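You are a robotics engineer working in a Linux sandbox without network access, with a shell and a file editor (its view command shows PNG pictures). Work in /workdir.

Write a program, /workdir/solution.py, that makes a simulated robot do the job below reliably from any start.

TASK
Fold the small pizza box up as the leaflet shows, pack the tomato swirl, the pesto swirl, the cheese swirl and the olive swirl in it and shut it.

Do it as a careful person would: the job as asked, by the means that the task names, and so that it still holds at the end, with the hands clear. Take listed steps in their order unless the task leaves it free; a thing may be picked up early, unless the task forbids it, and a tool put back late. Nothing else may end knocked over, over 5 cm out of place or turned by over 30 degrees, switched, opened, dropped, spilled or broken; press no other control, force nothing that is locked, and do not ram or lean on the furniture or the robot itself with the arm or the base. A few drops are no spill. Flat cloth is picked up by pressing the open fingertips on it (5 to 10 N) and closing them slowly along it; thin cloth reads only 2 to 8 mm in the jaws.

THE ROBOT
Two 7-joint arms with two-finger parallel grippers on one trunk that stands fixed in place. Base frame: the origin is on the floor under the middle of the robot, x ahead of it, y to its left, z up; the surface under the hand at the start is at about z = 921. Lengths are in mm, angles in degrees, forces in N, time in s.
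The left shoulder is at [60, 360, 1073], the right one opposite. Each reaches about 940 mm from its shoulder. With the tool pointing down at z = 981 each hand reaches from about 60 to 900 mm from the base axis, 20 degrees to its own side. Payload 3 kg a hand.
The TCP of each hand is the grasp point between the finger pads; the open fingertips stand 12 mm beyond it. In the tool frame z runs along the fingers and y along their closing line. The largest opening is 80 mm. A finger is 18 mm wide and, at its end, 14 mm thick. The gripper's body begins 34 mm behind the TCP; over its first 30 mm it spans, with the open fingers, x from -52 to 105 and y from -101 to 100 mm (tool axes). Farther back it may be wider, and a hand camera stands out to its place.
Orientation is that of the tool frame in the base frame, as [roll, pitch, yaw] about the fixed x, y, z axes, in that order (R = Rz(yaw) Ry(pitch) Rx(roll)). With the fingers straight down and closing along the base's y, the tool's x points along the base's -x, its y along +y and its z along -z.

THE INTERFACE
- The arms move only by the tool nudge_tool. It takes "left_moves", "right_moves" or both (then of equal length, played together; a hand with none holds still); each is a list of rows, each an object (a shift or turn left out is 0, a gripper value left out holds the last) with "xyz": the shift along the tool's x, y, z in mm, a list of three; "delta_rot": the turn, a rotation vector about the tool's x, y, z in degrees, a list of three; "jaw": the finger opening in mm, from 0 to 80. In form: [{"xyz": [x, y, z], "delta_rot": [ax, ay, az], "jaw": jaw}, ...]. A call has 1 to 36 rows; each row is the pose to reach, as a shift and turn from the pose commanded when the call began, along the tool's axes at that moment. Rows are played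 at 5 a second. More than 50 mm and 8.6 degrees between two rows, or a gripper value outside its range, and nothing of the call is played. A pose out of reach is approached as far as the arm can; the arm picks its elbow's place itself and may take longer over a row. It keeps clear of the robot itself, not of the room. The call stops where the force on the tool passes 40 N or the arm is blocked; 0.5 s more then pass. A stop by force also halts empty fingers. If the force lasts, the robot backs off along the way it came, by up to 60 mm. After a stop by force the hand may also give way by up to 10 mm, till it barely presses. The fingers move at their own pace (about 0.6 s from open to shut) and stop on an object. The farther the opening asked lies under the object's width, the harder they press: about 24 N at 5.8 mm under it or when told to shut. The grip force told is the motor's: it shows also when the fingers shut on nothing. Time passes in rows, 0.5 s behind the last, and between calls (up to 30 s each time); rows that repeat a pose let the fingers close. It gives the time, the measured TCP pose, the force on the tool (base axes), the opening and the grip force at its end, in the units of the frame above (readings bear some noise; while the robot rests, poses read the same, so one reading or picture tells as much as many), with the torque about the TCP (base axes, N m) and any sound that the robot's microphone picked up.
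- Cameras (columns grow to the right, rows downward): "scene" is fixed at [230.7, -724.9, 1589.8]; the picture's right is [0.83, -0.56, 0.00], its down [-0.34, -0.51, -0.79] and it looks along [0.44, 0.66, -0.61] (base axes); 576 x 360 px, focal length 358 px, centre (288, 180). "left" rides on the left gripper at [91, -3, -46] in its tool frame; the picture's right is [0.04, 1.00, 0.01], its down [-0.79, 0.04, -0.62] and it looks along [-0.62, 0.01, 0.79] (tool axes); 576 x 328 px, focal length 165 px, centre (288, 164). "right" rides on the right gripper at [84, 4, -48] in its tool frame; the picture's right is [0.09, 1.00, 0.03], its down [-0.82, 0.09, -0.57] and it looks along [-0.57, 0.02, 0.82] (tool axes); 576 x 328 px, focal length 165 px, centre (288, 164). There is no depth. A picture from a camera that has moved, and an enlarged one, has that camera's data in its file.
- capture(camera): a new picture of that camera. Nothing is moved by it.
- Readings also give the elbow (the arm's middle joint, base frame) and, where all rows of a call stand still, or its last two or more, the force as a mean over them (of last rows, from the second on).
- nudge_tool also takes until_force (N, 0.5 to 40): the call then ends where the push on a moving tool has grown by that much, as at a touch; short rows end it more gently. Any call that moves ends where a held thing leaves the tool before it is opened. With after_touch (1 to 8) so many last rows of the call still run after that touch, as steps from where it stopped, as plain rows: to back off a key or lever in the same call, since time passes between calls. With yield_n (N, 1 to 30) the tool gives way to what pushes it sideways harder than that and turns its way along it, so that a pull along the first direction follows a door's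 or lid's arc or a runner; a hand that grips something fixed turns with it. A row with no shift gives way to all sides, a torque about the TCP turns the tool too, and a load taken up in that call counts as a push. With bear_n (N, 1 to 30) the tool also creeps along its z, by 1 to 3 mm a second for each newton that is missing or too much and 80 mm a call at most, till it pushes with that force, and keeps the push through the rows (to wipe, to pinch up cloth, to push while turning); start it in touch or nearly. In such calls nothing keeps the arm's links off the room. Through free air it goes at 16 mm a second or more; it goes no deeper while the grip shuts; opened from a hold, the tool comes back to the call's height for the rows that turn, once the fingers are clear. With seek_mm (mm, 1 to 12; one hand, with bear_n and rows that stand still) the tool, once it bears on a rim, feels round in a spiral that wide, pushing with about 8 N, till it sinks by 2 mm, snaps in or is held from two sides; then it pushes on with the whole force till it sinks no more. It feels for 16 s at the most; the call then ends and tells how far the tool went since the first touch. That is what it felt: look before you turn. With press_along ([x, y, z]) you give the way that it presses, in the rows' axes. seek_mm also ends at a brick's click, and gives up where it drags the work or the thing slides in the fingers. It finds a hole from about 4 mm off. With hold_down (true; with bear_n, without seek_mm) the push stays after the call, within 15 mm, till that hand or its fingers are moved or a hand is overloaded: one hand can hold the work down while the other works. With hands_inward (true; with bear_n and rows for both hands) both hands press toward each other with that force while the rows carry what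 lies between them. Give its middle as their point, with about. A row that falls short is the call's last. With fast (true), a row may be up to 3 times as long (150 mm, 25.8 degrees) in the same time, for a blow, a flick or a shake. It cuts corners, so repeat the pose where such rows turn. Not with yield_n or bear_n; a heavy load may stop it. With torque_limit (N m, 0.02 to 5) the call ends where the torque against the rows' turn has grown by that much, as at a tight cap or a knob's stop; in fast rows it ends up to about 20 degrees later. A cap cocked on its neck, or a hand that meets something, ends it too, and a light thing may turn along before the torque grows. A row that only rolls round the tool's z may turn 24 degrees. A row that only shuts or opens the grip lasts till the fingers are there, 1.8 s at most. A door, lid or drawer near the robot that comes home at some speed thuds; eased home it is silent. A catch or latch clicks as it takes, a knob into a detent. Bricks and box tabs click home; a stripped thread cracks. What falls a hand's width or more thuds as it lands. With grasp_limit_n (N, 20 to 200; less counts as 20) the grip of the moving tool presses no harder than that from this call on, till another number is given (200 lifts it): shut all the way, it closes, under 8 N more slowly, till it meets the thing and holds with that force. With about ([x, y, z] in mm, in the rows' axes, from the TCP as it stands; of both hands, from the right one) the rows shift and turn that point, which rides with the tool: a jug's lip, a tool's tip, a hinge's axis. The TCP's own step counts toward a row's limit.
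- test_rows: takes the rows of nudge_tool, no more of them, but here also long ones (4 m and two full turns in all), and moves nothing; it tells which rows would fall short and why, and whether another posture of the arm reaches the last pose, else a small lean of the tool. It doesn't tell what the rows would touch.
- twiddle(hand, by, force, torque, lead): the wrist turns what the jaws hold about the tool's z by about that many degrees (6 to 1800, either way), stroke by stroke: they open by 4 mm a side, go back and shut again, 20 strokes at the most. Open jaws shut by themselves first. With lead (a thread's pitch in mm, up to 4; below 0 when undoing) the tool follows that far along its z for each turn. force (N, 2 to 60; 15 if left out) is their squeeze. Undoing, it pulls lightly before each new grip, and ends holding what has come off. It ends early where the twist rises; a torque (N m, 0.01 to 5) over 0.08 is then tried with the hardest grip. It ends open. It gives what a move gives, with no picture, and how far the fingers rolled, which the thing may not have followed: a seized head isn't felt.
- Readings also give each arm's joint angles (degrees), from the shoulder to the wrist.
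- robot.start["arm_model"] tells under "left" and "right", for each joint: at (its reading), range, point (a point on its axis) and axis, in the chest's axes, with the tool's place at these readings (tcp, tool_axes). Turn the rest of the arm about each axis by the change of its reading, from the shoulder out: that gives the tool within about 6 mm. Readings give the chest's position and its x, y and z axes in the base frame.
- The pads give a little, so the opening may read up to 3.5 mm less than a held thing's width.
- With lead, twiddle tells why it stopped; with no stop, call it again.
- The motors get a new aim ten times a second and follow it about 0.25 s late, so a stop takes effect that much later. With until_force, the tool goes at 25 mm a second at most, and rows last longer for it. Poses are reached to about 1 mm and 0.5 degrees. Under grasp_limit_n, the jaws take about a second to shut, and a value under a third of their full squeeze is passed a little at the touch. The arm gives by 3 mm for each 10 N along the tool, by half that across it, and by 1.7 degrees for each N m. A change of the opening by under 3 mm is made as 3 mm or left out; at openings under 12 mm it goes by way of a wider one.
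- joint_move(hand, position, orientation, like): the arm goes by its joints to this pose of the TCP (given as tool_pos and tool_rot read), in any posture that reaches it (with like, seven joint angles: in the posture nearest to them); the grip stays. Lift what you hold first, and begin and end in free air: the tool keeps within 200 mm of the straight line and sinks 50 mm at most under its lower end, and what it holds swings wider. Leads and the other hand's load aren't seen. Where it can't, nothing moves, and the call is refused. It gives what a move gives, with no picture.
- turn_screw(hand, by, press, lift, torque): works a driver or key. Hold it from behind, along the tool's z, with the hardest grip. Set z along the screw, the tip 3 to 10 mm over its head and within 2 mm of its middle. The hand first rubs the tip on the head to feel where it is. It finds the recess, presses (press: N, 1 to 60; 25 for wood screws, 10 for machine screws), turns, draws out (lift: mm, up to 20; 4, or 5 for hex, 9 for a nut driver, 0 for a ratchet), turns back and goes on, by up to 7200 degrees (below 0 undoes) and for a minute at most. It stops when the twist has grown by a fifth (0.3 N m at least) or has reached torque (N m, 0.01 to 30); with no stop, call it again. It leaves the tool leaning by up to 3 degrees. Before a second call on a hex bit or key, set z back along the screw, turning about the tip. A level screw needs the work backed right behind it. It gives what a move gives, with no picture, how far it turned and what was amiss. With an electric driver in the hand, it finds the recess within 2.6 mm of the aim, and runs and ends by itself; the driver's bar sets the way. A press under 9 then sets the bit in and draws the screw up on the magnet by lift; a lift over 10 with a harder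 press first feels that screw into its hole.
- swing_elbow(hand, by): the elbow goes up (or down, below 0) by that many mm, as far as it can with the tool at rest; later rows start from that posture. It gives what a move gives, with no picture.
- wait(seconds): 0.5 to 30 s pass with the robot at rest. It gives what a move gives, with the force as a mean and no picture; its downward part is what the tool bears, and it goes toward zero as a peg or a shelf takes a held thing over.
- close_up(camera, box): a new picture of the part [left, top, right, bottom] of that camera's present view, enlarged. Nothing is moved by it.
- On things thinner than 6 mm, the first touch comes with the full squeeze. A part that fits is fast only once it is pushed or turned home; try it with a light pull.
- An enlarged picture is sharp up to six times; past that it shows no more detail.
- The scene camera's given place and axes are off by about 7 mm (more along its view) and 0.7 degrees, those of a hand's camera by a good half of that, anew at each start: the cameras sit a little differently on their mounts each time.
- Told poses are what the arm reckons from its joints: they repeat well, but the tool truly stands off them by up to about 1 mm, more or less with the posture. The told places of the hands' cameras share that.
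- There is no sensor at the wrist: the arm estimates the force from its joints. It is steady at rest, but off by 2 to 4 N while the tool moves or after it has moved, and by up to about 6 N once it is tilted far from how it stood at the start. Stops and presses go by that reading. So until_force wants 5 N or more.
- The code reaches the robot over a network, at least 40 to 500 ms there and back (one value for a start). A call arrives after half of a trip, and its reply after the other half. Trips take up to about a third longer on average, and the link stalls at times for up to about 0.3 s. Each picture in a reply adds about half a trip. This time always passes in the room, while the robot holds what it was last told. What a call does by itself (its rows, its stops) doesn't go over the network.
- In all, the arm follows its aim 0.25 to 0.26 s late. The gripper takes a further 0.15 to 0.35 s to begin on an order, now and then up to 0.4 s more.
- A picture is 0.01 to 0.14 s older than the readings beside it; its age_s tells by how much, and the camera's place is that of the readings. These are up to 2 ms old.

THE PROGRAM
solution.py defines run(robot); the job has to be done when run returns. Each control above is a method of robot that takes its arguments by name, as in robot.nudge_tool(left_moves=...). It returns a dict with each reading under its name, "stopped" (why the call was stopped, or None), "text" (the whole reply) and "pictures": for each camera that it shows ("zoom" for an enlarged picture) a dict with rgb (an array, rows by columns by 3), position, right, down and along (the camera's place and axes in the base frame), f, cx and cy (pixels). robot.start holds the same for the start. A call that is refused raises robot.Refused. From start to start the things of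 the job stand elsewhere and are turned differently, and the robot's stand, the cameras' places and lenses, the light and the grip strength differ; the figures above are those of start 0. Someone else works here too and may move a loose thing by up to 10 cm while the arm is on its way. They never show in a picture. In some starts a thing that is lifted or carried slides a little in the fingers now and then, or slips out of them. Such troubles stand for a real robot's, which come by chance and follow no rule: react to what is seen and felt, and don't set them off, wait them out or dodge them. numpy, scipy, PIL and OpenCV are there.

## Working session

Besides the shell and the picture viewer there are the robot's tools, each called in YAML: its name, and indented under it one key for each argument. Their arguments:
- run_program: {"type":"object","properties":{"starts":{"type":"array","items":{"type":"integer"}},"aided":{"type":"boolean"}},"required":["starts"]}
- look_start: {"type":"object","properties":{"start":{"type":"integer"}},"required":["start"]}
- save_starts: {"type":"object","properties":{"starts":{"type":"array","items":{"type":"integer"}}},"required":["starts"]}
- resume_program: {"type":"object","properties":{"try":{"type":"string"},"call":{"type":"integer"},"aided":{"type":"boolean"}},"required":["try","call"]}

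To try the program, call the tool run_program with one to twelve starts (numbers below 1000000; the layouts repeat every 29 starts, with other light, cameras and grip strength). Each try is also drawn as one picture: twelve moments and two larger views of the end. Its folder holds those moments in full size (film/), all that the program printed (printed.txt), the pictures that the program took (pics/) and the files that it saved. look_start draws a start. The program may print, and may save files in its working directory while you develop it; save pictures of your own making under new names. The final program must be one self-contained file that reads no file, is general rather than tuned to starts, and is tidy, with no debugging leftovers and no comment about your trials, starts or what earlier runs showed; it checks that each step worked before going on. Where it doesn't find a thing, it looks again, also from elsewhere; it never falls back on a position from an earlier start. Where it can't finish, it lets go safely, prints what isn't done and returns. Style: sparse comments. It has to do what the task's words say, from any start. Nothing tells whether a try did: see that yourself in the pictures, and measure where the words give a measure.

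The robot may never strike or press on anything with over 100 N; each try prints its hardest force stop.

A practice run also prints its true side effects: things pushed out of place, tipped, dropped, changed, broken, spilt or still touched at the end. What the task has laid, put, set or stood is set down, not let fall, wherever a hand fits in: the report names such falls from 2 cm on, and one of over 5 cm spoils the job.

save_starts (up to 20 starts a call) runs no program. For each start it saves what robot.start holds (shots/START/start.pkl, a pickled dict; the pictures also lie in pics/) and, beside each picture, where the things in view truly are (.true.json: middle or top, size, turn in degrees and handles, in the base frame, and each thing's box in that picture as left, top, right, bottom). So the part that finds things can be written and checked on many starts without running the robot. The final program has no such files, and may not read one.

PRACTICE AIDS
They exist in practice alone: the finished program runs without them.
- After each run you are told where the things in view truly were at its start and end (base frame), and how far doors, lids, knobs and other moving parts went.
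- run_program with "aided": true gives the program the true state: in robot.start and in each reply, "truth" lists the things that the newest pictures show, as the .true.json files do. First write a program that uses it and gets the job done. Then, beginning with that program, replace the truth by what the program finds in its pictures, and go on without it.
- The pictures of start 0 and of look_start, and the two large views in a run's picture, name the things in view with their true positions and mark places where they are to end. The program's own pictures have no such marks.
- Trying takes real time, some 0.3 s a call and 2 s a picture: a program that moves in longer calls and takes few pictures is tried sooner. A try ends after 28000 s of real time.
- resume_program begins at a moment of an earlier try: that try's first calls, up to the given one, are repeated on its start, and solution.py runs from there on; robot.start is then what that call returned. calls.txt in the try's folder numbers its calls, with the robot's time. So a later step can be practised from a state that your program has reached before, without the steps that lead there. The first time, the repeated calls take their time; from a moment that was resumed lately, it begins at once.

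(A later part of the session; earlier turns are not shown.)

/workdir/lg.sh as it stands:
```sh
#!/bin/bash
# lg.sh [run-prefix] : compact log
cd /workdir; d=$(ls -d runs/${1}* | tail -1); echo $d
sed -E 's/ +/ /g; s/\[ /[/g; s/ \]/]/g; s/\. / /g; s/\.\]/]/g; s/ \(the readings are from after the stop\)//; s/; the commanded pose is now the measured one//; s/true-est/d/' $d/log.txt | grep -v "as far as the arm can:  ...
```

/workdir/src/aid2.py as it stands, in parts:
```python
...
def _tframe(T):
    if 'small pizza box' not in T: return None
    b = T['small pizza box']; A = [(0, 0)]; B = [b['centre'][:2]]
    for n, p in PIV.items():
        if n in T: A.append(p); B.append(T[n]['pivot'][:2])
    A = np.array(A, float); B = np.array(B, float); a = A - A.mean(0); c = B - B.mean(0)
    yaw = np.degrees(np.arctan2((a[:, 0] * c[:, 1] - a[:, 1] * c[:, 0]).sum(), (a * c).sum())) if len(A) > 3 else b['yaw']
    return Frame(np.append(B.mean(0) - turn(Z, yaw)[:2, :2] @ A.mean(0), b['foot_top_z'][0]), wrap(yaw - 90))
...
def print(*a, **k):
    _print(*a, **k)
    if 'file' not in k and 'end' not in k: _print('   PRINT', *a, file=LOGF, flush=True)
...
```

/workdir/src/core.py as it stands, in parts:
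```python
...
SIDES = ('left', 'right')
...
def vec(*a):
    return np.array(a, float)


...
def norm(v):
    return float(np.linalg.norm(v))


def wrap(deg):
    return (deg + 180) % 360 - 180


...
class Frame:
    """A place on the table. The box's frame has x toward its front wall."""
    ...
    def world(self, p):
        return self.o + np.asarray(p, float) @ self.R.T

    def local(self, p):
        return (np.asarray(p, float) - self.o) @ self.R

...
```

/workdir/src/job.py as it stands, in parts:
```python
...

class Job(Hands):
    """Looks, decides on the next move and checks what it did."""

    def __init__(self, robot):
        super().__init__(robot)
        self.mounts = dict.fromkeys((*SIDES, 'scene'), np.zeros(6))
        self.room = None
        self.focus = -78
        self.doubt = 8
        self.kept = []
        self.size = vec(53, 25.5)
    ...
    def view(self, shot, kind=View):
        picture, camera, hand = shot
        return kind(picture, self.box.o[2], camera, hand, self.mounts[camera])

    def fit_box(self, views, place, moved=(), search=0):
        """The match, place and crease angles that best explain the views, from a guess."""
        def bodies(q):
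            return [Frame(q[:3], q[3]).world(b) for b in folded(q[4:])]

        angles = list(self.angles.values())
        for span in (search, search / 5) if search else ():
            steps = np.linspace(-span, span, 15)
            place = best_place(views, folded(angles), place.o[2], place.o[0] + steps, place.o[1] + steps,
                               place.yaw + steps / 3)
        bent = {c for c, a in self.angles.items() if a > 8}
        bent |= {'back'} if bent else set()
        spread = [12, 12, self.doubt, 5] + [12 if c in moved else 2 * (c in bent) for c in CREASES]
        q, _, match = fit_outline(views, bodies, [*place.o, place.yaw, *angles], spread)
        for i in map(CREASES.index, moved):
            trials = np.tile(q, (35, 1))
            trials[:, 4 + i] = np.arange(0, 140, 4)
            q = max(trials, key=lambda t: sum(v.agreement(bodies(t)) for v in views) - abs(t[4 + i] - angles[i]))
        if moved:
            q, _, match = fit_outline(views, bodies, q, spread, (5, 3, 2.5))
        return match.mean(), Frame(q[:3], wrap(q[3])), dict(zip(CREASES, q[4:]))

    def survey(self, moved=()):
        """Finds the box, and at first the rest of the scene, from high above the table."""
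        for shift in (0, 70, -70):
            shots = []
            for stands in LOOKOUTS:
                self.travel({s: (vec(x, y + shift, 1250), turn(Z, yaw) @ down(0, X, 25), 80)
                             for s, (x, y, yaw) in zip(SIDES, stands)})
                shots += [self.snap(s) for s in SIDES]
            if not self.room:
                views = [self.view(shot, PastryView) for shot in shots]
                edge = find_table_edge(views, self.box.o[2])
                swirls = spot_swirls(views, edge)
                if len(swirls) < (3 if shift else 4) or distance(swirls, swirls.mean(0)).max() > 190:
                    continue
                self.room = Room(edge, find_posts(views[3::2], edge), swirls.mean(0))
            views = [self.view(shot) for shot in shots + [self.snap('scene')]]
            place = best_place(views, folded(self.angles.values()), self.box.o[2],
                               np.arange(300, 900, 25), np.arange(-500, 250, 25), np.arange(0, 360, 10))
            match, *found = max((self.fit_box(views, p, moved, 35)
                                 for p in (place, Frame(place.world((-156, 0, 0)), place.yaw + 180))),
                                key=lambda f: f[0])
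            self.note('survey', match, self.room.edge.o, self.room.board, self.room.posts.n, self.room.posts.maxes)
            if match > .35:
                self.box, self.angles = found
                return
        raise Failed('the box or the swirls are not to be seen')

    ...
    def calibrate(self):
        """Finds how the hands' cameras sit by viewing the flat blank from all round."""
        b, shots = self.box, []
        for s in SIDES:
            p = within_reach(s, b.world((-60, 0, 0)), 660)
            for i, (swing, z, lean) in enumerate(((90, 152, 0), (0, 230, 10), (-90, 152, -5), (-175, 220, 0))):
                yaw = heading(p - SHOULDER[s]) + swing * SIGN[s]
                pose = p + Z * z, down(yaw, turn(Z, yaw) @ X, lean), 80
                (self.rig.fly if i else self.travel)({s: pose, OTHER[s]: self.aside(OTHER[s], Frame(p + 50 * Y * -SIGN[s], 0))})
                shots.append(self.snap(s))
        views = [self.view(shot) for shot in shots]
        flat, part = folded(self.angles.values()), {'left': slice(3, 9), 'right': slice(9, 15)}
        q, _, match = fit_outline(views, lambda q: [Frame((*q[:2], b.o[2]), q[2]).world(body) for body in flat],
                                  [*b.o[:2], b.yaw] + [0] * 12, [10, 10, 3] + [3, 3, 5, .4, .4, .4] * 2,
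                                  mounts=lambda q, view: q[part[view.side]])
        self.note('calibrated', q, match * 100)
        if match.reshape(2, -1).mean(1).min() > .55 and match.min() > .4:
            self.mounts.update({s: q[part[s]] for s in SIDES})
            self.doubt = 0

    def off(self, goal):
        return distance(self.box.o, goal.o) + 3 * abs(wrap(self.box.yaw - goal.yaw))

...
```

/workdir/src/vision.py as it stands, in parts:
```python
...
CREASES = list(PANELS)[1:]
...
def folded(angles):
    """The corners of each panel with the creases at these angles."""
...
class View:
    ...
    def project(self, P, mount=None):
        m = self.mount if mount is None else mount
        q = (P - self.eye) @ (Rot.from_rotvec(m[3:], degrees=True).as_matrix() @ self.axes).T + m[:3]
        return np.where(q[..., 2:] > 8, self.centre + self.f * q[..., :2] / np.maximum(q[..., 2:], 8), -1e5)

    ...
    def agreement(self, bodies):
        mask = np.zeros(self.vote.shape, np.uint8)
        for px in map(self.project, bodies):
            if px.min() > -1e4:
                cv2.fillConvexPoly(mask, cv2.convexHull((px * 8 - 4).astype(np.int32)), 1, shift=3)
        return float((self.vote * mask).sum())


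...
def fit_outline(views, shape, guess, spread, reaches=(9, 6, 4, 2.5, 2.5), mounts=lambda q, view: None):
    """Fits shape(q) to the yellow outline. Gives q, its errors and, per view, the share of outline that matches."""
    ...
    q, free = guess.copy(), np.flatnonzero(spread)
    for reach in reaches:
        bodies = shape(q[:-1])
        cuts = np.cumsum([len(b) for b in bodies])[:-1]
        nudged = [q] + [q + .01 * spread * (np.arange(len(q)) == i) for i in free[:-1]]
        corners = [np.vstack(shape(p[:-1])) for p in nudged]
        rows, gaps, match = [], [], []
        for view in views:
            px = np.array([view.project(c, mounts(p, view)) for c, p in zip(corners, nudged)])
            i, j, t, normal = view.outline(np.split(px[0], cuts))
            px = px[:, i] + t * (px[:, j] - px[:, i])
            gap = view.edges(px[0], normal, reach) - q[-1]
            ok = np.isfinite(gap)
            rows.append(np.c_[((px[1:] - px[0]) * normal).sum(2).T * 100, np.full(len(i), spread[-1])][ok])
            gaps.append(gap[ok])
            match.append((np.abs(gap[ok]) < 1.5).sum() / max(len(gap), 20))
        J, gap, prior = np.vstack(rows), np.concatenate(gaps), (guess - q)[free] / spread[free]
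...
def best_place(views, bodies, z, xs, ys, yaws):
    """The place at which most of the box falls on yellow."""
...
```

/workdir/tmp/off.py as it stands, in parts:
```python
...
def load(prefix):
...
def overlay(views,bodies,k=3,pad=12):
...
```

```bash
cd /workdir && cat src/aid2.py; ./lg.sh 102_start3045 300 | tail -70; cat tmp/off.py
```

```text
import pickle, time, base64, traceback
np.set_printoptions(precision=1, suppress=True, linewidth=250)
PIV = {'back wall': (0, 91.6), 'front wall': (0, -91.6), 'left side': (-86.5, 0), 'right side': (86.5, 0)}
TN = {'front': 'front wall', 'top': 'wall top', 'inner': 'inner wall', 'back': 'back wall', 'lid': 'lid', 'flap': 'lid flap'}
for _s in SIDES:
    TN.update({_s + ' side': OTHER[_s] + ' side', _s + ' front ear': OTHER[_s] + ' front ear', _s + ' back ear': OTHER[_s] + ' back ear', _s + ' wing': OTHER[_s] + ' lid wing'})
AB = {c: (''.join(w[0] for w in c.split()) if ' ' in c else c) for c in CREASES}
LOGF = open('log.txt', 'w')
RESUME = None
def things(r):
    t = r.get('truth') or []
    if isinstance(t, dict): t = t.get('things', t)
    return {x['name'].replace('small pizza box ', ''): x for x in t}
class Proxy:
    def __init__(s, robot):
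        s.r, s.n, s.start, s.Refused, s.T, s.fresh, s.t, s.shots = robot, 0, robot.start, robot.Refused, things(robot.start), {}, robot.start['time_s'], []
        s.last = robot.start
    def __getattr__(s, name):
        f = getattr(s.r, name)
        def call(**k):
            try: r = f(**k)
            except s.Refused as e:
                print(s.n, 'REFUSED', e, file=LOGF, flush=True); raise
            s.n += 1; s.t = r.get('time_s', s.t)
            if name in ('capture', 'close_up'):
                s.T.update(things(r)); s.fresh.update(things(r))
                s.shots.append((s.n, k['camera'], {x: s.last[x] for x in s.last if 'tool' in x or 'opening' in x}, things(r)))
            else:
                s.fresh = {}; prev = s.last; s.last = r
                extra = [l for l in r['text'].split('\n') if l.strip() and not l.startswith(('left_', 'right_', 'chest', 'time_s', 'stopped', 'stops so far')) and 'joints allow' not in l]
                if name == 'swing_elbow': print(s.n, '   elbow', k['hand'], np.array(prev[k['hand'] + '_joint angles']).round(), np.array(r[k['hand'] + '_joint angles']).round(), r[k['hand'] + '_elbow'], file=LOGF, flush=True)
                if r['stopped'] or extra: print(s.n, '   !', r['stopped'], *extra, file=LOGF, flush=True)
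            return r
        return call
def _log(self, *a): print(self.robot.n, '%.0f' % self.robot.t, *a, file=LOGF, flush=True)
def _tframe(T):
    if 'small pizza box' not in T: return None
    b = T['small pizza box']; A = [(0, 0)]; B = [b['centre'][:2]]
    for n, p in PIV.items():
        if n in T: A.append(p); B.append(T[n]['pivot'][:2])
    A = np.array(A, float); B = np.array(B, float); a = A - A.mean(0); c = B - B.mean(0)
    yaw = np.degrees(np.arctan2((a[:, 0] * c[:, 1] - a[:, 1] * c[:, 0]).sum(), (a * c).sum())) if len(A) > 3 else b['yaw']
    return Frame(np.append(B.mean(0) - turn(Z, yaw)[:2, :2] @ A.mean(0), b['foot_top_z'][0]), wrap(yaw - 90))
def _state(self, box=None):
    T = self.robot.fresh; f = _tframe(T); box = box or self.box
    return ('true-est %s %.1f%s' % (box.local(f.o), wrap(f.yaw - box.yaw), ' tilt %s' % T['small pizza box']['tilt'] if T['small pizza box'].get('tilt') else '') if f else '')
def _note(self, tag, *a, look=False):
    g = self.rig; more = []
    if look and LOOKS:
        self.robot.capture(camera='scene'); T = self.robot.fresh
        more = ['|', _state(self)] + ['%s %.0f' % (AB[c], T[TN[c]]['now']) for c in CREASES if TN[c] in T and abs(T[TN[c]]['now']) > 1.5]
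        if tag in ('seat', 'shut', 'home') and all(TN[c] in T for c in ('front', 'top', 'inner')):
            f, t, i = [T[TN[c]]['now'] for c in ('front', 'top', 'inner')]
            more = more[:5] + ['tab %.2f %.2f' % (91.5 + 51 * cos(f) + 7.1 * cos(f + t) + 51.4 * cos(f + t + i), 1.6 + 51 * sin(f) + 7.1 * sin(f + t) + 51.4 * sin(f + t + i))]
    _log(self, '  ', tag, *[np.round(np.array(x, float), 1) for x in a], *[f"| {s[0]} {self.box.local(g.spot(s))} F {(g.force(s) @ self.box.R).round()} j{g.last[s + '_opening']}" for s in SIDES if self.box.local(g.spot(s))[2] < 110], *more)
def _seen(self, found, moved):
    m, f, A = found; T = self.robot.fresh
    _log(self, ' SEEN %.2f' % m, f.o, '%.1f' % f.yaw, _state(self, f),
         *['%s%s %.0f%s' % ('*' * (c in moved), AB[c], A[c], '/%.0f' % T[TN[c]]['now'] if TN[c] in T else '') for c in CREASES
           if c in moved or (abs(A[c] - T[TN[c]]['now']) > 4 if TN[c] in T else not T and A[c] > 8)])
Hands.note = _note; Job.seen = _seen
STATES = []
def _save(self, tag):
    STATES.append((self.robot.n, tag, dict(box=(self.box.o, self.box.yaw), angles=dict(self.angles), mounts=dict(self.mounts),
        room=self.room and ((self.room.edge.o, self.room.edge.yaw), self.room.posts.data[:-1], self.room.board), focus=self.focus, high=self.high, size=self.size, doubt=self.doubt, kept=list(self.kept))))
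    pickle.dump((STATES, self.robot.shots), open('states.pkl', 'wb'))
_attempt = Job.attempt
def _att(self, move, *args, **k):
    _save(self, move.__name__)
    _log(self, '>>', move.__name__, *[a if isinstance(a, str) else '%.0f' % a for a in args if np.isscalar(a)], *list(k.get('expect') or ())[:1])
    return _attempt(self, move, *args, **k)
Job.attempt = _att
_init = Job.__init__
def _ini(self, robot):
    _init(self, Proxy(robot)); Job.me = self
    if RESUME:
        n, step, d = pickle.loads(base64.b64decode(RESUME)); self.robot.n = n
        d['box'] = Frame(*d['box']); r = d['room']; d['room'] = r and Room(Frame(*r[0]), r[1], r[2]); self.__dict__.update(d)
        for name in STEPS[:STEPS.index(step)]: setattr(self, name, lambda: None)
Job.__init__ = _ini
STEPS = ['lay_out', 'fold_sides', 'fold_ears', 'fold_front', 'fold_lid', 'pack', 'shut']
STOP = None; LOOKS = True
def _wrap(name):
    f = getattr(Job, name)
    def step(self):
        if STOP and STEPS.index(name) > STEPS.index(STOP): return
        _save(self, name); _log(self, '====', name); print(name, self.robot.n, '%.0f' % self.robot.t, end='; ')
        try: f(self)
        except Failed as e: _log(self, 'FAILED', e); raise
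        except Exception: _log(self, traceback.format_exc()); raise
        finally: _save(self, 'end ' + name)
    setattr(Job, name, step)
for _n in STEPS: _wrap(_n)
_print = print
def print(*a, **k):
    _print(*a, **k)
    if 'file' not in k and 'end' not in k: _print('   PRINT', *a, file=LOGF, flush=True)
def zoom(self, p, cam='scene', mm=260):
    c = self.robot.capture(camera=cam)['pictures'][cam] if cam != 'scene' or not hasattr(self, '_sc') else self._sc
    if cam == 'scene': self._sc = c
    q = self.box.world(p) - c['position']; z = q @ c['along']; w = min(570, mm * c['f'] / z); H = 2 * c['cy']; h = w * H / 576
    u = np.clip([c['cx'] + c['f'] * (q @ c['right']) / z, c['cy'] + c['f'] * (q @ c['down']) / z], [w / 2, h / 2], [576 - w / 2, H - h / 2])
    self.robot.close_up(camera=cam, box=[int(u[0] - w / 2), int(u[1] - h / 2), int(u[0] + w / 2), int(u[1] + h / 2)])
runs/102_start3045
0 0 ==== lay_out
10 11 survey 0.7 [308 0 921] [722.2 330.3 944] 229.0 [794.6 -451.7]
14 ! stopped in row 21 (right hand): the force on the tool changed by as much as was asked; the commanded pose now lies on the row's line, as far along as the tool got
15 28 height [921.3]
18 33 SEEN 0.59 [670.1 -99.3 921.3] 57.5 d [-3.4 -5.6 -0.3] 0.2
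18 33 stroke [470 -40 0] -33.3 [116 112 -116 -112] [537.1 -44.4 -3.3] 12.0
18 33 >> slide
23 50 slid | l [128.6 94.9 4] F [-3 2 11] j0.0 | r [-178 187.3 4.1] F [4 -7 6] j0.0
27 54 SEEN 0.30 [547.8 -50.9 921.3] 9.7 d [3.3 -9.2 -0.3] -1.3
37 68 survey 0.5 [308 0 921] [722.2 330.3 944] 229.0 [794.6 -451.7]
40 75 SEEN 0.30 [546.5 -58.7 921.3] 8.3 d [6 -1.6 -0.3] 0.1
50 89 survey 0.5 [308 0 921] [722.2 330.3 944] 229.0 [794.6 -451.7]
53 95 SEEN 0.31 [546.6 -59 921.3] 8.3 d [6 -1.3 -0.3] 0.1
63 109 survey 0.5 [308 0 921] [722.2 330.3 944] 229.0 [794.6 -451.7]
66 116 SEEN 0.38 [544.7 -59.8 921.3] 8.7 d [7.9 -0.8 -0.3] -0.3
76 130 survey 0.5 [308 0 921] [722.2 330.3 944] 229.0 [794.6 -451.7]
76 130 FAILED the box cannot be measured
 PRINT Stopped: the box cannot be measured Not done: laying out the blank, the sides, the ears, the front wall, the wings and flap, packing the swirls, shutting the lid.
import pickle,sys,time,glob,json,re
from PIL import Image
for f in ['core','vision','room','hands','job']: exec(open(f'/workdir/src/{f}.py').read())
np.set_printoptions(precision=1,suppress=True,linewidth=220)
Hands.note=lambda *a,**k:None
class R0: start=pickle.load(open('/workdir/shots/26/start.pkl','rb'))
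def readpic(f):
    j=json.load(open(f.replace('.png','.json'))); j=j.get('camera',j) if isinstance(j.get('camera'),dict) else j
    return dict(j,rgb=np.array(Image.open(f).convert('RGB')))
def load(prefix):
    d=sorted(glob.glob(f'/workdir/runs/{prefix}*'))[-1]; S,sh=pickle.load(open(d+'/states.pkl','rb'))
    fs=sorted([f for f in glob.glob(d+'/pics/*.png') if 'zoom' not in f],key=lambda f:int(f.split('/')[-1].split('_')[0]))
    cams=[f.split('_')[-1][:-4] for f in fs]; want=[x[1] for x in sh]
    o=max(i for i in range(0,5) if cams[i:i+len(want)]==want)
    shots={}; T={}
    for f,(n,c,r,t) in zip(fs[o:],sh):
        hand=(vec(*r[c+'_tool_pos']),Rot.from_euler('xyz',r[c+'_tool_rot'],degrees=True).as_matrix(),r[c+'_opening']) if c in SIDES else None
        shots[n]=(f,c,hand); T[n]=t
    def job(n):
        j=Job(R0); x=dict([s for s in S if s[0]<=n][-1][2]); x['box']=Frame(*x['box']); r=x['room']; x['room']=r and Room(Frame(*r[0]),r[1],r[2]); j.__dict__.update(x); return j
    return job,lambda n:(readpic(shots[n][0]),*shots[n][1:]),T,shots
def overlay(views,bodies,k=3,pad=12):
    out=[]
    for v in views:
        im=cv2.resize(np.clip(v.rgb*1.4,0,255).astype(np.uint8),None,fx=k,fy=k,interpolation=cv2.INTER_CUBIC)
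        px=[v.project(b) for b in bodies]; i,j,t,n=v.outline(px); A=np.vstack(px); P=A[i]+t*(A[j]-A[i]); gap=v.edges(P,n,3)
        for p,g in zip(P,gap): cv2.circle(im,tuple((p*k).astype(int).tolist()),1,(0,255,0) if abs(g)<1.5 else (255,0,255),-1)
        lo=np.maximum(P.min(0)-pad,0).astype(int)*k; hi=(P.max(0)+pad).astype(int)*k; out.append(im[lo[1]:hi[1],lo[0]:hi[0]])
    H=max(o.shape[0] for o in out); Image.fromarray(np.hstack([np.pad(o,((0,H-o.shape[0]),(0,4),(0,0))) for o in out])).save('/workdir/tmp/v.png')
```

```bash
cd /workdir && cat > tmp/g1.py <<'E'
exec(open('tmp/off.py').read())
job,shot,T,shots=load('102_start3045')
j=job(18)
print(sorted(shots))
views=[j.view(shot(n)) for n in (39,40)]
true=Frame(Frame((546.5,-58.7,921.3),8.3).world((6,-1.6,-.3)),8.4)
print(j.fit_box(views,true)[0], j.fit_box(views,true)[1].o)
m,f,A=j.fit_box(views,true)
overlay(views,[f.world(b) for b in folded(A.values())],k=2)
for v in views:
    q,e,m=fit_outline([v],lambda q:[Frame((*q[:2],q[3]),q[2]).world(b) for b in folded(A.values())],(*true.o[:2],true.yaw,921.3),(12,12,5,10))
    print(q,m)
E
python3 tmp/g1.py; for r in runs/102* runs/099*; do echo $r $(grep -E "SEEN|calibrated" $r/log.txt | awk '/calibrated/{exit} {printf "%s ", $4}'); grep calibrated $r/log.txt | sed -E 's/ +/ /g' | cut -c1-220; done
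```

```text
[2, 3, 5, 6, 8, 9, 10, 17, 18, 26, 27, 29, 30, 32, 33, 35, 36, 37, 39, 40, 42, 43, 45, 46, 48, 49, 50, 52, 53, 55, 56, 58, 59, 61, 62, 63, 65, 66, 68, 69, 71, 72, 74, 75, 76]
0.2863636363636364 [546.4 -58.6 921. ]
[548.3 -50.9   8.7 923.6] [0.4]
[547.9 -60.9   8.8 928.5] [0.8]
runs/102_start3045 0.59 0.30 0.30 0.31 0.38
runs/102_start3046 0.50 0.55 0.50 0.45
70 156 calibrated [475.5 -43. -35.1 -2.4 6.1 -0.1 -0.1 0.1 0. 4.3 3.2 -1.5 0.3 0. 0.5] [85.1 87.1 85.2 89.3 92.4 88.5 94.6 84.6]
runs/102_start3047 0.81 0.76 0.80
60 137 calibrated [477.6 -56.5 -33.6 -5.5 1. -0.5 0. -0.2 0.2 1.7 -1. 2.4 -0. 0.4 -0.1] [83.6 86.5 86.5 94.8 82.1 78.3 95.9 80.9]
runs/102_start3049 0.56 0.46 0.45 0.46
70 157 calibrated [504.8 -59.3 -32.8 -4.2 -0.6 -7.1 -0.1 0.2 -0.5 -3.6 1.8 -7.9 0.2 -0. 0.1] [77.5 84.2 71.3 75.9 93.8 73.5 71.1 59.5]
runs/102_start3053 0.68 0.64 0.53 0.59
69 141 calibrated [491.6 -21.3 -30.3 -1.9 1.2 -4.1 0.2 -0.1 -0.1 1.2 -2. 3.1 0.4 0.1 -1. ] [85.2 85.4 78.4 76.2 93.5 84.7 78.1 83.1]
runs/102_start3055 0.48 0.46 0.48
62 122 calibrated [469.2 -44.1 -31.2 0.1 -1.4 -8. -0.4 0.1 0.1 1.3 -2.4 7.2 -0.1 -0.2 -0.1] [94. 88.1 88.1 91.9 84.1 85.7 93. 84.8]
runs/102_start3056 0.86 0.87 0.91 0.88 0.90
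77 167 calibrated [480. -30.7 -31.6 0.6 -1.2 -3.7 -0.5 -0.1 -0.1 -2.6 1.7 -1.3 -0. 0.1 0.2] [85. 81.8 78. 73.2 81.7 75.8 80.1 72.2]
runs/102_start3058 0.67 0.68 0.54 0.67 0.61 0.58
90 226 calibrated [470.9 -45.4 -35.7 -2.2 1.2 -7.7 0.3 -0.7 -0.3 -1.2 -2.2 -1.9 0.1 0.2 -0.2] [90.2 88.8 78.7 86.5 92.8 82.8 90.6 80.6]
runs/102_start3060 0.83 0.80 0.77
59 128 calibrated [475.5 -45.8 -33. -2.2 0.2 -3.3 0.2 0. -0.2 1. 0.9 -1.6 -0.2 -0.4 0.3] [89.1 88.3 89.1 91.6 90. 75.4 92.6 84.1]
runs/102_start3061 0.50 0.50 0.51 0.38 0.39 0.39 0.40 0.42 0.50
146 294 calibrated [465.5 -65.2 -36.6 -4.7 4.4 2.2 0. -0.2 -0.1 -4.3 1.5 -5. -0.3 -0.3 -0.4] [85.1 77.7 77.4 80.6 85.5 70.9 83.2 78. ]
runs/102_start3062 0.66 0.66 0.63
61 131 calibrated [471. -99.8 -36.8 -1.7 -1.2 0.1 0.1 -0. 0. -0.9 -3.7 -9.4 -0. -0.3 -0.2] [84.3 89.9 89.9 89. 86.3 81.5 94.1 80.3]
runs/102_start3067 0.55 0.51 0.53 0.57
71 152 calibrated [ 476.2 -145.5 -37.4 -0.1 5.3 -4.2 0. -0.2 -0. 3.3 -0.3 5.1 0.2 0.1 -0. ] [94.3 87.3 83.9 85.4 85.1 74.1 95.8 80.4]
runs/099_start3019 0.64 0.70 0.53 0.52 0.51
82 186 calibrated [506.7 -14.9 -29.2 -1. -0.7 -12. -0.1 0.1 0.1 1.9 1.7 0.6 0.3 0.3 0.1] [85. 80. 82. 76.6 90.8 81.1 77.7 73.8]
runs/099_start3021 0.58 0.59 0.56 0.56
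70 148 calibrated [489.3 -34. -31.5 -4.1 2.4 -4.5 0.1 0.1 -0.4 2.2 0.5 -7.3 -0.6 0.3 -0.3] [80.2 79.6 75.9 75.7 90.7 81.5 77.9 75.5]
runs/099_start3022 0.69 0.62 0.51 0.54 0.53
78 190 calibrated [479.9 -84.7 -36.1 -0.8 2.5 -3.2 -0.2 -0. 0.4 1.3 0.5 1.2 -0. -0.3 0.1] [93.4 93.2 92.3 92.3 95. 72.8 52.7 68.5]
109 263 calibrated [480. -84.8 -36.2 -1.3 2.4 -3.3 -0.2 0.1 0.3 0.9 0.7 1.4 -0. -0.1 0. ] [95.1 93.8 93.7 92.3 95.4 69.2 62.4 71.6]
runs/099_start3023 0.65 0.67 0.63
59 138 calibrated [482.5 -41.8 -33.1 -1.1 0.2 5.9 -0.1 0.4 0. -0.4 0.1 -4.9 -0.1 0.1 -0.2] [83.8 81.9 81.1 85.1 88. 75.3 91.5 78.5]
runs/099_start3025 0.54 0.56 0.57 0.56 0.58
76 182 calibrated [446.3 -44.7 -36.5 2.3 1.5 1.6 0.2 0. 0.5 0.3 -3.5 -6.6 0.4 0.1 -0.1] [90.9 92.6 58. 81.3 93.1 87.2 88. 72.5]
runs/099_start3028 0.56 0.78 0.53 0.55 0.49
79 189 calibrated [473.7 -40.1 -31.1 -5.1 -4.5 -2. 0. -0.2 -0. 3.2 0.5 -0.2 0.2 -0.1 -0.3] [96.8 95.6 84.4 87.3 96.1 87. 95.4 78.8]
runs/099_start3030 0.47 0.58 0.45 0.44
70 154 calibrated [468.5 -41.8 -32.5 -4.6 2.7 -4.3 0.4 0. 0.2 -0.5 1.6 10.8 0.1 0.3 -0.3] [94.2 88.2 83. 88.1 94.3 83.3 96.5 78.6]
runs/099_start3034 0.71 0.59 0.64 0.68
69 154 calibrated [451.4 -59.2 -35.4 -2.3 -3.3 -5.8 -0.5 0.3 -0.4 2.7 0.5 11.4 0.3 0.2 0.2] [92.9 93.6 86. 90.8 99.6 81.3 94.1 78.7]
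runs/099_start3035 0.59 0.68 0.78 0.68 0.67
82 175 calibrated [ 453.9 -195.5 -44.7 -4.1 1.7 0.7 0.1 0.2 -0.2 0.7 -4. 1.2 0.1 -0.2 0.6] [ 97.9 86.3 90.8 85.9 100. 77.8 93.6 79.6]
runs/099_start3036 0.73 0.70 0.66
64 142 calibrated [ 465.4 -258.5 -45.3 -2.6 1.9 2.1 0.1 0.1 -0.7 3.2 1.5 -4.4 -0.2 0.2 -0.4] [87.8 90. 74.5 81.4 87. 77.6 93.6 82.9]
runs/099_start3040 0.63 0.70 0.78 0.72 0.73
80 190 calibrated [470.3 -37.9 -31.9 3. -0.7 1.5 0.3 0.4 -0.1 0.2 1.7 -0.8 0.1 -0.2 -0.1] [90.7 85.4 75.9 84.7 95.3 91.8 85.8 90.3]
runs/099_start3042 0.49 0.50 0.47
59 129 calibrated [481.3 -43.7 -33.9 1.7 -2.9 8.8 0.5 0.1 -0.2 -2.1 -2.7 -0.6 0.1 0.3 -0.3] [81.6 81. 74.3 74.3 92.2 76.1 77.9 64.2]
```

View /workdir/tmp/v.png

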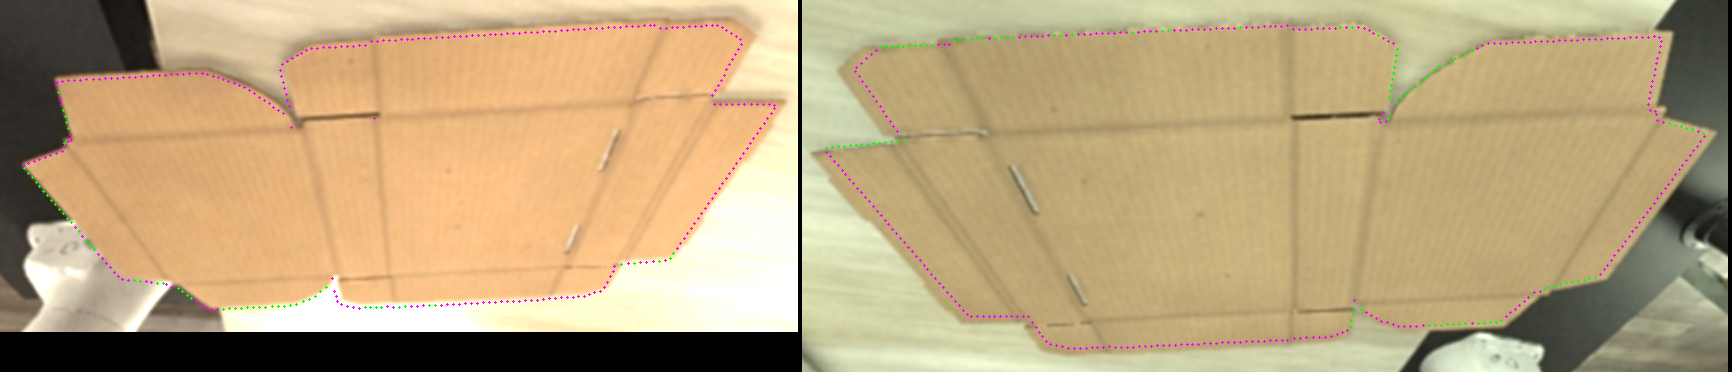

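```bash
cd /workdir && for r in runs/102* runs/099*; do echo $r $(grep -E "SEEN|calibrated" $r/log.txt | awk '/calibrated/{f=1;next} f{print $4}' | sort -n | head -6 | tr '\n' ' '); done; python3 - <<'E'
import re
p='/workdir/src/job.py'; s=open(p).read()
old=s[s.index("    def fit_box("):s.index("    def survey(")]
new='''    def fit_box(self, views, place, moved=(), search=0):
        """The match, place and crease angles that best explain the views, from a guess."""
        def bodies(q):
            return [Frame(q[:3], q[3]).world(b) for b in folded(q[4:])]

        angles = list(self.angles.values())
        for span in (search, search / 5) if search else ():
            steps = np.linspace(-span, span, 15)
            place = best_place(views, folded(angles), place.o[2], place.o[0] + steps, place.o[1] + steps,
                               place.yaw + steps / 3)
        bent = {c for c, a in self.angles.items() if a > 8}
        bent |= {'back'} if bent else set()
        spread = [12, 12, self.doubt, 5, *[12 if c in moved else 2 * (c in bent) for c in CREASES],
                  *MOUNT_PLAY * (self.doubt > 0)]
        q, _, match = fit_outline(views, bodies, [*place.o, place.yaw, *angles, *0 * MOUNT_PLAY], spread,
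                                  mounts=mount_of)
        for i in map(CREASES.index, moved):
            trials = np.tile(q, (35, 1))
            trials[:, 4 + i] = np.arange(0, 140, 4)
            q = max(trials, key=lambda t: sum(v.agreement(bodies(t)) for v in views) - abs(t[4 + i] - angles[i]))
        if moved:
            q, _, match = fit_outline(views, bodies, q, spread, (5, 3, 2.5))
        return match.mean(), Frame(q[:3], wrap(q[3])), dict(zip(CREASES, q[4:]))

'''
s=s.replace(old,new)
s=s.replace('''

class Job(Hands):''','''MOUNT_PLAY = np.tile((3, 3, 5, .4, .4, .4), 2)


def mount_of(q, view):
    """The last twelve of the fitted figures shift and turn the hands' cameras."""
    return view.mount + {'left': q[-12:-6], 'right': q[-6:], 'scene': 0}[view.side]


class Job(Hands):''',1)
s=s.replace('''        flat, part = folded(self.angles.values()), {'left': slice(3, 9), 'right': slice(9, 15)}
''','''        flat = folded(self.angles.values())
''')
s=s.replace('''                                  [*b.o[:2], b.yaw] + [0] * 12, [10, 10, 3] + [3, 3, 5, .4, .4, .4] * 2,
                                  mounts=lambda q, view: q[part[view.side]])
''','''                                  [*b.o[:2], b.yaw, *0 * MOUNT_PLAY], [10, 10, 3, *MOUNT_PLAY], mounts=mount_of)
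''')
s=s.replace("self.mounts.update({s: q[part[s]] for s in SIDES})","self.mounts.update({view.side: mount_of(q, view) for view in views})")
open(p,'w').write(s)
p='/workdir/src/vision.py'; s=open(p).read()
s=s.replace("view.project(c, mounts(p, view))","view.project(c, mounts(p[:-1], view))")
open(p,'w').write(s)
E
sed -n 1,16p src/job.py
cat > tmp/g2.py <<'E'
exec(open('tmp/off.py').read())
src=open('src/aid2.py').read()
PIV = {'back wall': (0, 91.6), 'front wall': (0, -91.6), 'left side': (-86.5, 0), 'right side': (86.5, 0)}
exec(src[src.index('def _tframe'):src.index('def _state')])
from multiprocessing import Pool
def one(d):
    pre=d.split('/')[-1]; job,shot,T,shots=load(pre); out=[pre]
    L=open(d+'/log.txt').read().split('calibrated')[0]
    j=job(0); ns=[n for n in sorted(shots)][:7]
    t0=time.time()
    views=[j.view(shot(n)) for n in ns]
    place = best_place(views, folded(j.angles.values()), j.box.o[2], np.arange(300, 900, 25), np.arange(-500, 250, 25), np.arange(0, 360, 10))
    fs=[j.fit_box(views, p, (), 35) for p in (place, Frame(place.world((-156, 0, 0)), place.yaw + 180))]
    f=max(fs,key=lambda f:f[0]); TT={}
    for n in ns: TT.update(T[n])
    t=_tframe(TT)
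    out.append('survey %.2f/%.2f %s %.1f (%.0fs)|'%(fs[0][0],fs[1][0],f[1].local(t.o).round(),wrap(t.yaw-f[1].yaw),time.time()-t0))
    for m in re.finditer(r'^(\d+) \d+\s+SEEN (\S+) \[(.*?)\] (\S+)',L,re.M):
        n=int(m[1]); j.doubt=.01; o=vec(*map(float,m[3].split())); j.box=Frame(o+(5,-5,0),float(m[4])+1)
        views=[j.view(shot(k)) for k in (n-1,n)]; f=j.fit_box(views,j.box); t=_tframe({**T[n-1],**T[n]})
        out.append('%s>%.2f %.0f'%(m[2],f[0],norm(f[1].local(t.o)[:2])))
    return ' '.join(out)
with Pool(4) as p:
    for r in p.imap(one,sorted(glob.glob('runs/102*')+glob.glob('runs/099*'))): print(r)
E
OMP_NUM_THREADS=1 OPENBLAS_NUM_THREADS=1 python3 tmp/g2.py
```

```text
runs/102_start3045
runs/102_start3046 0.71 0.74 0.79 0.81 0.81 0.83
runs/102_start3047 0.82 0.82 0.83 0.84 0.84 0.84
runs/102_start3049 0.75 0.75 0.76 0.76 0.77 0.77
runs/102_start3053 0.75 0.76 0.79 0.81 0.82 0.83
runs/102_start3055 0.78 0.83 0.83 0.85 0.86 0.86
runs/102_start3056 0.79 0.81 0.81 0.81 0.83 0.83
runs/102_start3058 0.82 0.82 0.83 0.84 0.85 0.85
runs/102_start3060 0.81 0.81 0.82 0.85 0.85 0.86
runs/102_start3061 0.76 0.78 0.79 0.79 0.80 0.80
runs/102_start3062 0.86 0.86 0.87 0.88 0.88 0.88
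runs/102_start3067 0.83 0.83 0.84 0.84 0.86 0.86
runs/099_start3019 0.79 0.80 0.82 0.82 0.84 0.87
runs/099_start3021 0.80 0.81 0.82 0.83 0.83 0.83
runs/099_start3022 0.58 0.79 0.81 0.82 0.83 0.84
runs/099_start3023 0.77 0.78 0.82 0.82 0.84 0.84
runs/099_start3025 0.81 0.83 0.85 0.85 0.85 0.86
runs/099_start3028 0.82 0.84 0.85 0.86 0.86 0.87
runs/099_start3030 0.82 0.83 0.84 0.84 0.84 0.85
runs/099_start3034 0.81 0.83 0.84 0.85 0.85 0.85
runs/099_start3035 0.80 0.82 0.85 0.85 0.86 0.87
runs/099_start3036 0.77 0.78 0.78 0.80 0.80 0.80
runs/099_start3040 0.78 0.81 0.82 0.82 0.83 0.83
runs/099_start3042 0.79 0.81 0.81 0.81 0.82 0.82


LOOKOUTS = (((420, 230, 0), (420, -230, 0)), ((450, 160, -70), (450, -330, 60)), ((660, 160, -110), (660, -290, 160)))
MOUNT_PLAY = np.tile((3, 3, 5, .4, .4, .4), 2)


def mount_of(q, view):
    """The last twelve of the fitted figures shift and turn the hands' cameras."""
    return view.mount + {'left': q[-12:-6], 'right': q[-6:], 'scene': 0}[view.side]


class Job(Hands):
    """Looks, decides on the next move and checks what it did."""

    def __init__(self, robot):
        super().__init__(robot)
099_start3019 survey 1.00/0.44 [  1.  -0. -11.] 0.1 (5s)| 0.64>0.98 4 0.70>0.97 3 0.53>0.91 4 0.52>0.90 3 0.51>0.87 3
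099_start3021 survey 0.39/0.88 [ 0.  0. -5.] -0.0 (5s)| 0.58>0.99 3 0.59>0.92 2 0.56>0.90 3 0.56>0.88 2
099_start3022 survey 0.44/0.95 [-0. -1. 17.] 0.1 (5s)| 0.69>0.98 2 0.62>0.98 1 0.51>0.99 0 0.54>0.90 1 0.53>0.89 1
099_start3023 survey 0.34/0.96 [  1.  -1. -23.] -0.0 (5s)| 0.65>0.99 2 0.67>0.93 3 0.63>0.90 3
099_start3025 survey 0.38/0.86 [1. 1. 0.] 0.1 (3s)| 0.54>0.99 6 0.56>0.97 4 0.57>0.97 4 0.56>0.89 5 0.58>0.89 5
099_start3028 survey 0.98/0.40 [ 1. -1. 20.] -0.1 (6s)| 0.56>0.98 4 0.78>0.97 4 0.53>0.91 4 0.55>0.93 4 0.49>0.92 3
099_start3030 survey 0.92/0.40 [ 1. -0.  7.] -0.1 (6s)| 0.47>0.96 3 0.58>0.89 3 0.45>0.93 3 0.44>0.91 3
099_start3034 survey 0.92/0.43 [ -1.  -2. -10.] 0.0 (5s)| 0.71>0.93 5 0.59>0.92 6 0.64>0.91 6 0.68>0.92 5
099_start3035 survey 0.41/0.99 [ 2. -2. -7.] -0.1 (6s)| 0.59>0.99 4 0.68>0.97 4 0.78>1.00 3 0.68>0.89 3 0.67>0.91 2
099_start3036 survey 0.90/0.38 [  0.  -1. -10.] -0.1 (4s)| 0.73>0.94 3 0.70>0.94 2 0.66>0.94 1
099_start3040 survey 0.94/0.42 [-2. -1. 28.] -0.2 (6s)| 0.63>0.99 1 0.70>1.00 1 0.78>0.96 2 0.72>0.91 4 0.73>0.91 4
099_start3042 survey 0.43/1.00 [ 1. -0. -3.] -0.3 (6s)| 0.49>0.99 3 0.50>0.94 4 0.47>0.90 4
102_start3045 survey 0.95/0.43 [ 0.  1. -5.] 0.2 (5s)| 0.59>0.97 4 0.30>0.63 6 0.30>0.63 4 0.31>0.64 5 0.38>0.66 3
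102_start3046 survey 0.47/0.95 [1. 1. 1.] -0.1 (5s)| 0.50>0.96 4 0.55>0.98 4 0.50>0.90 4 0.45>0.89 3
102_start3047 survey 0.39/0.83 [ 1. -1. 15.] -0.0 (4s)| 0.81>0.91 2 0.76>0.87 2 0.80>0.87 2
102_start3049 survey 0.34/0.83 [ 1. -0.  4.] -0.4 (6s)| 0.56>0.94 1 0.46>0.92 2 0.45>0.91 1 0.46>0.90 2
102_start3053 survey 0.91/0.42 [ 1. -0. -1.] -0.0 (6s)| 0.68>1.00 1 0.64>0.93 1 0.53>0.91 2 0.59>0.93 1
102_start3055 survey 0.38/0.97 [0. 0. 4.] 0.1 (6s)| 0.48>0.98 2 0.46>0.93 4 0.48>0.89 3
102_start3056 survey 0.45/0.91 [1. 1. 7.] 0.4 (4s)| 0.86>0.99 2 0.87>0.93 2 0.91>0.94 3 0.88>0.90 4 0.90>0.90 3
102_start3058 survey 0.92/0.36 [-0. -0. -3.] -0.3 (5s)| 0.67>1.00 1 0.68>0.98 1 0.54>0.93 1 0.67>0.96 1 0.61>0.87 1 0.58>0.88 2
102_start3060 survey 0.40/0.93 [ 1. -1.  0.] 0.2 (5s)| 0.83>0.99 2 0.80>0.92 0 0.77>0.90 0
102_start3061 survey 0.72/0.26 [ 0.  0. 11.] -0.2 (5s)| 0.50>0.99 2 0.50>0.94 2 0.51>0.98 2 0.38>0.91 2 0.39>0.91 2 0.39>0.91 2 0.40>0.93 2 0.42>0.83 2 0.50>0.82 2
102_start3062 survey 0.42/0.97 [ 0. -2. 11.] -0.0 (5s)| 0.66>0.99 1 0.66>0.97 1 0.63>0.90 2
102_start3067 survey 0.42/0.91 [0. 0. 2.] 0.1 (4s)| 0.55>0.98 3 0.51>0.97 2 0.53>0.92 0 0.57>0.95 0
```

```bash
cd /workdir && cat > tmp/g1.py <<'E'
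exec(open('tmp/off.py').read())
job,shot,T,shots=load('102_start3045')
j=job(18)
views=[j.view(shot(n)) for n in (39,40)]
true=Frame(Frame((546.5,-58.7,921.3),8.3).world((6,-1.6,-.3)),8.4)
m,f,A=j.fit_box(views,true)
overlay(views,[f.world(b) for b in folded(A.values())],k=2)
rows=[]
for v in views+[j.view(shot(17))]:
    t=np.clip(v.tint/.6*255,0,255).astype(np.uint8)
    rows.append(np.hstack([np.clip(v.rgb,0,255).astype(np.uint8),cv2.applyColorMap(t,cv2.COLORMAP_JET)[...,::-1],np.repeat((v.yellow*255).astype(np.uint8)[...,None],3,2)]))
    print([ (v.rgb[y,x].round(),round(float(v.tint[y,x]),2)) for x,y in ((300,20),(300,60),(300,120),(300,220),(500,100))])
Image.fromarray(np.vstack(rows)).save('tmp/v.png')
E
python3 tmp/g1.py
```

```text
[(array([173., 158., 131.], dtype=float32), 0.21), (array([174., 158., 130.], dtype=float32), 0.23), (array([164., 128.,  88.], dtype=float32), 0.46), (array([255., 255., 234.], dtype=float32), 0.08), (array([196., 177., 140.], dtype=float32), 0.27)]
[(array([157., 159., 125.], dtype=float32), 0.04), (array([140., 124.,  89.], dtype=float32), 0.18), (array([128., 113.,  80.], dtype=float32), 0.19), (array([149., 152., 125.], dtype=float32), -0.0), (array([60., 64., 56.], dtype=float32), -0.1)]
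[(array([135., 111.,  83.], dtype=float32), 0.15), (array([163., 127.,  88.], dtype=float32), 0.26), (array([166., 128.,  89.], dtype=float32), 0.27), (array([208., 191., 161.], dtype=float32), 0.0), (array([193., 175., 139.], dtype=float32), 0.06)]
```

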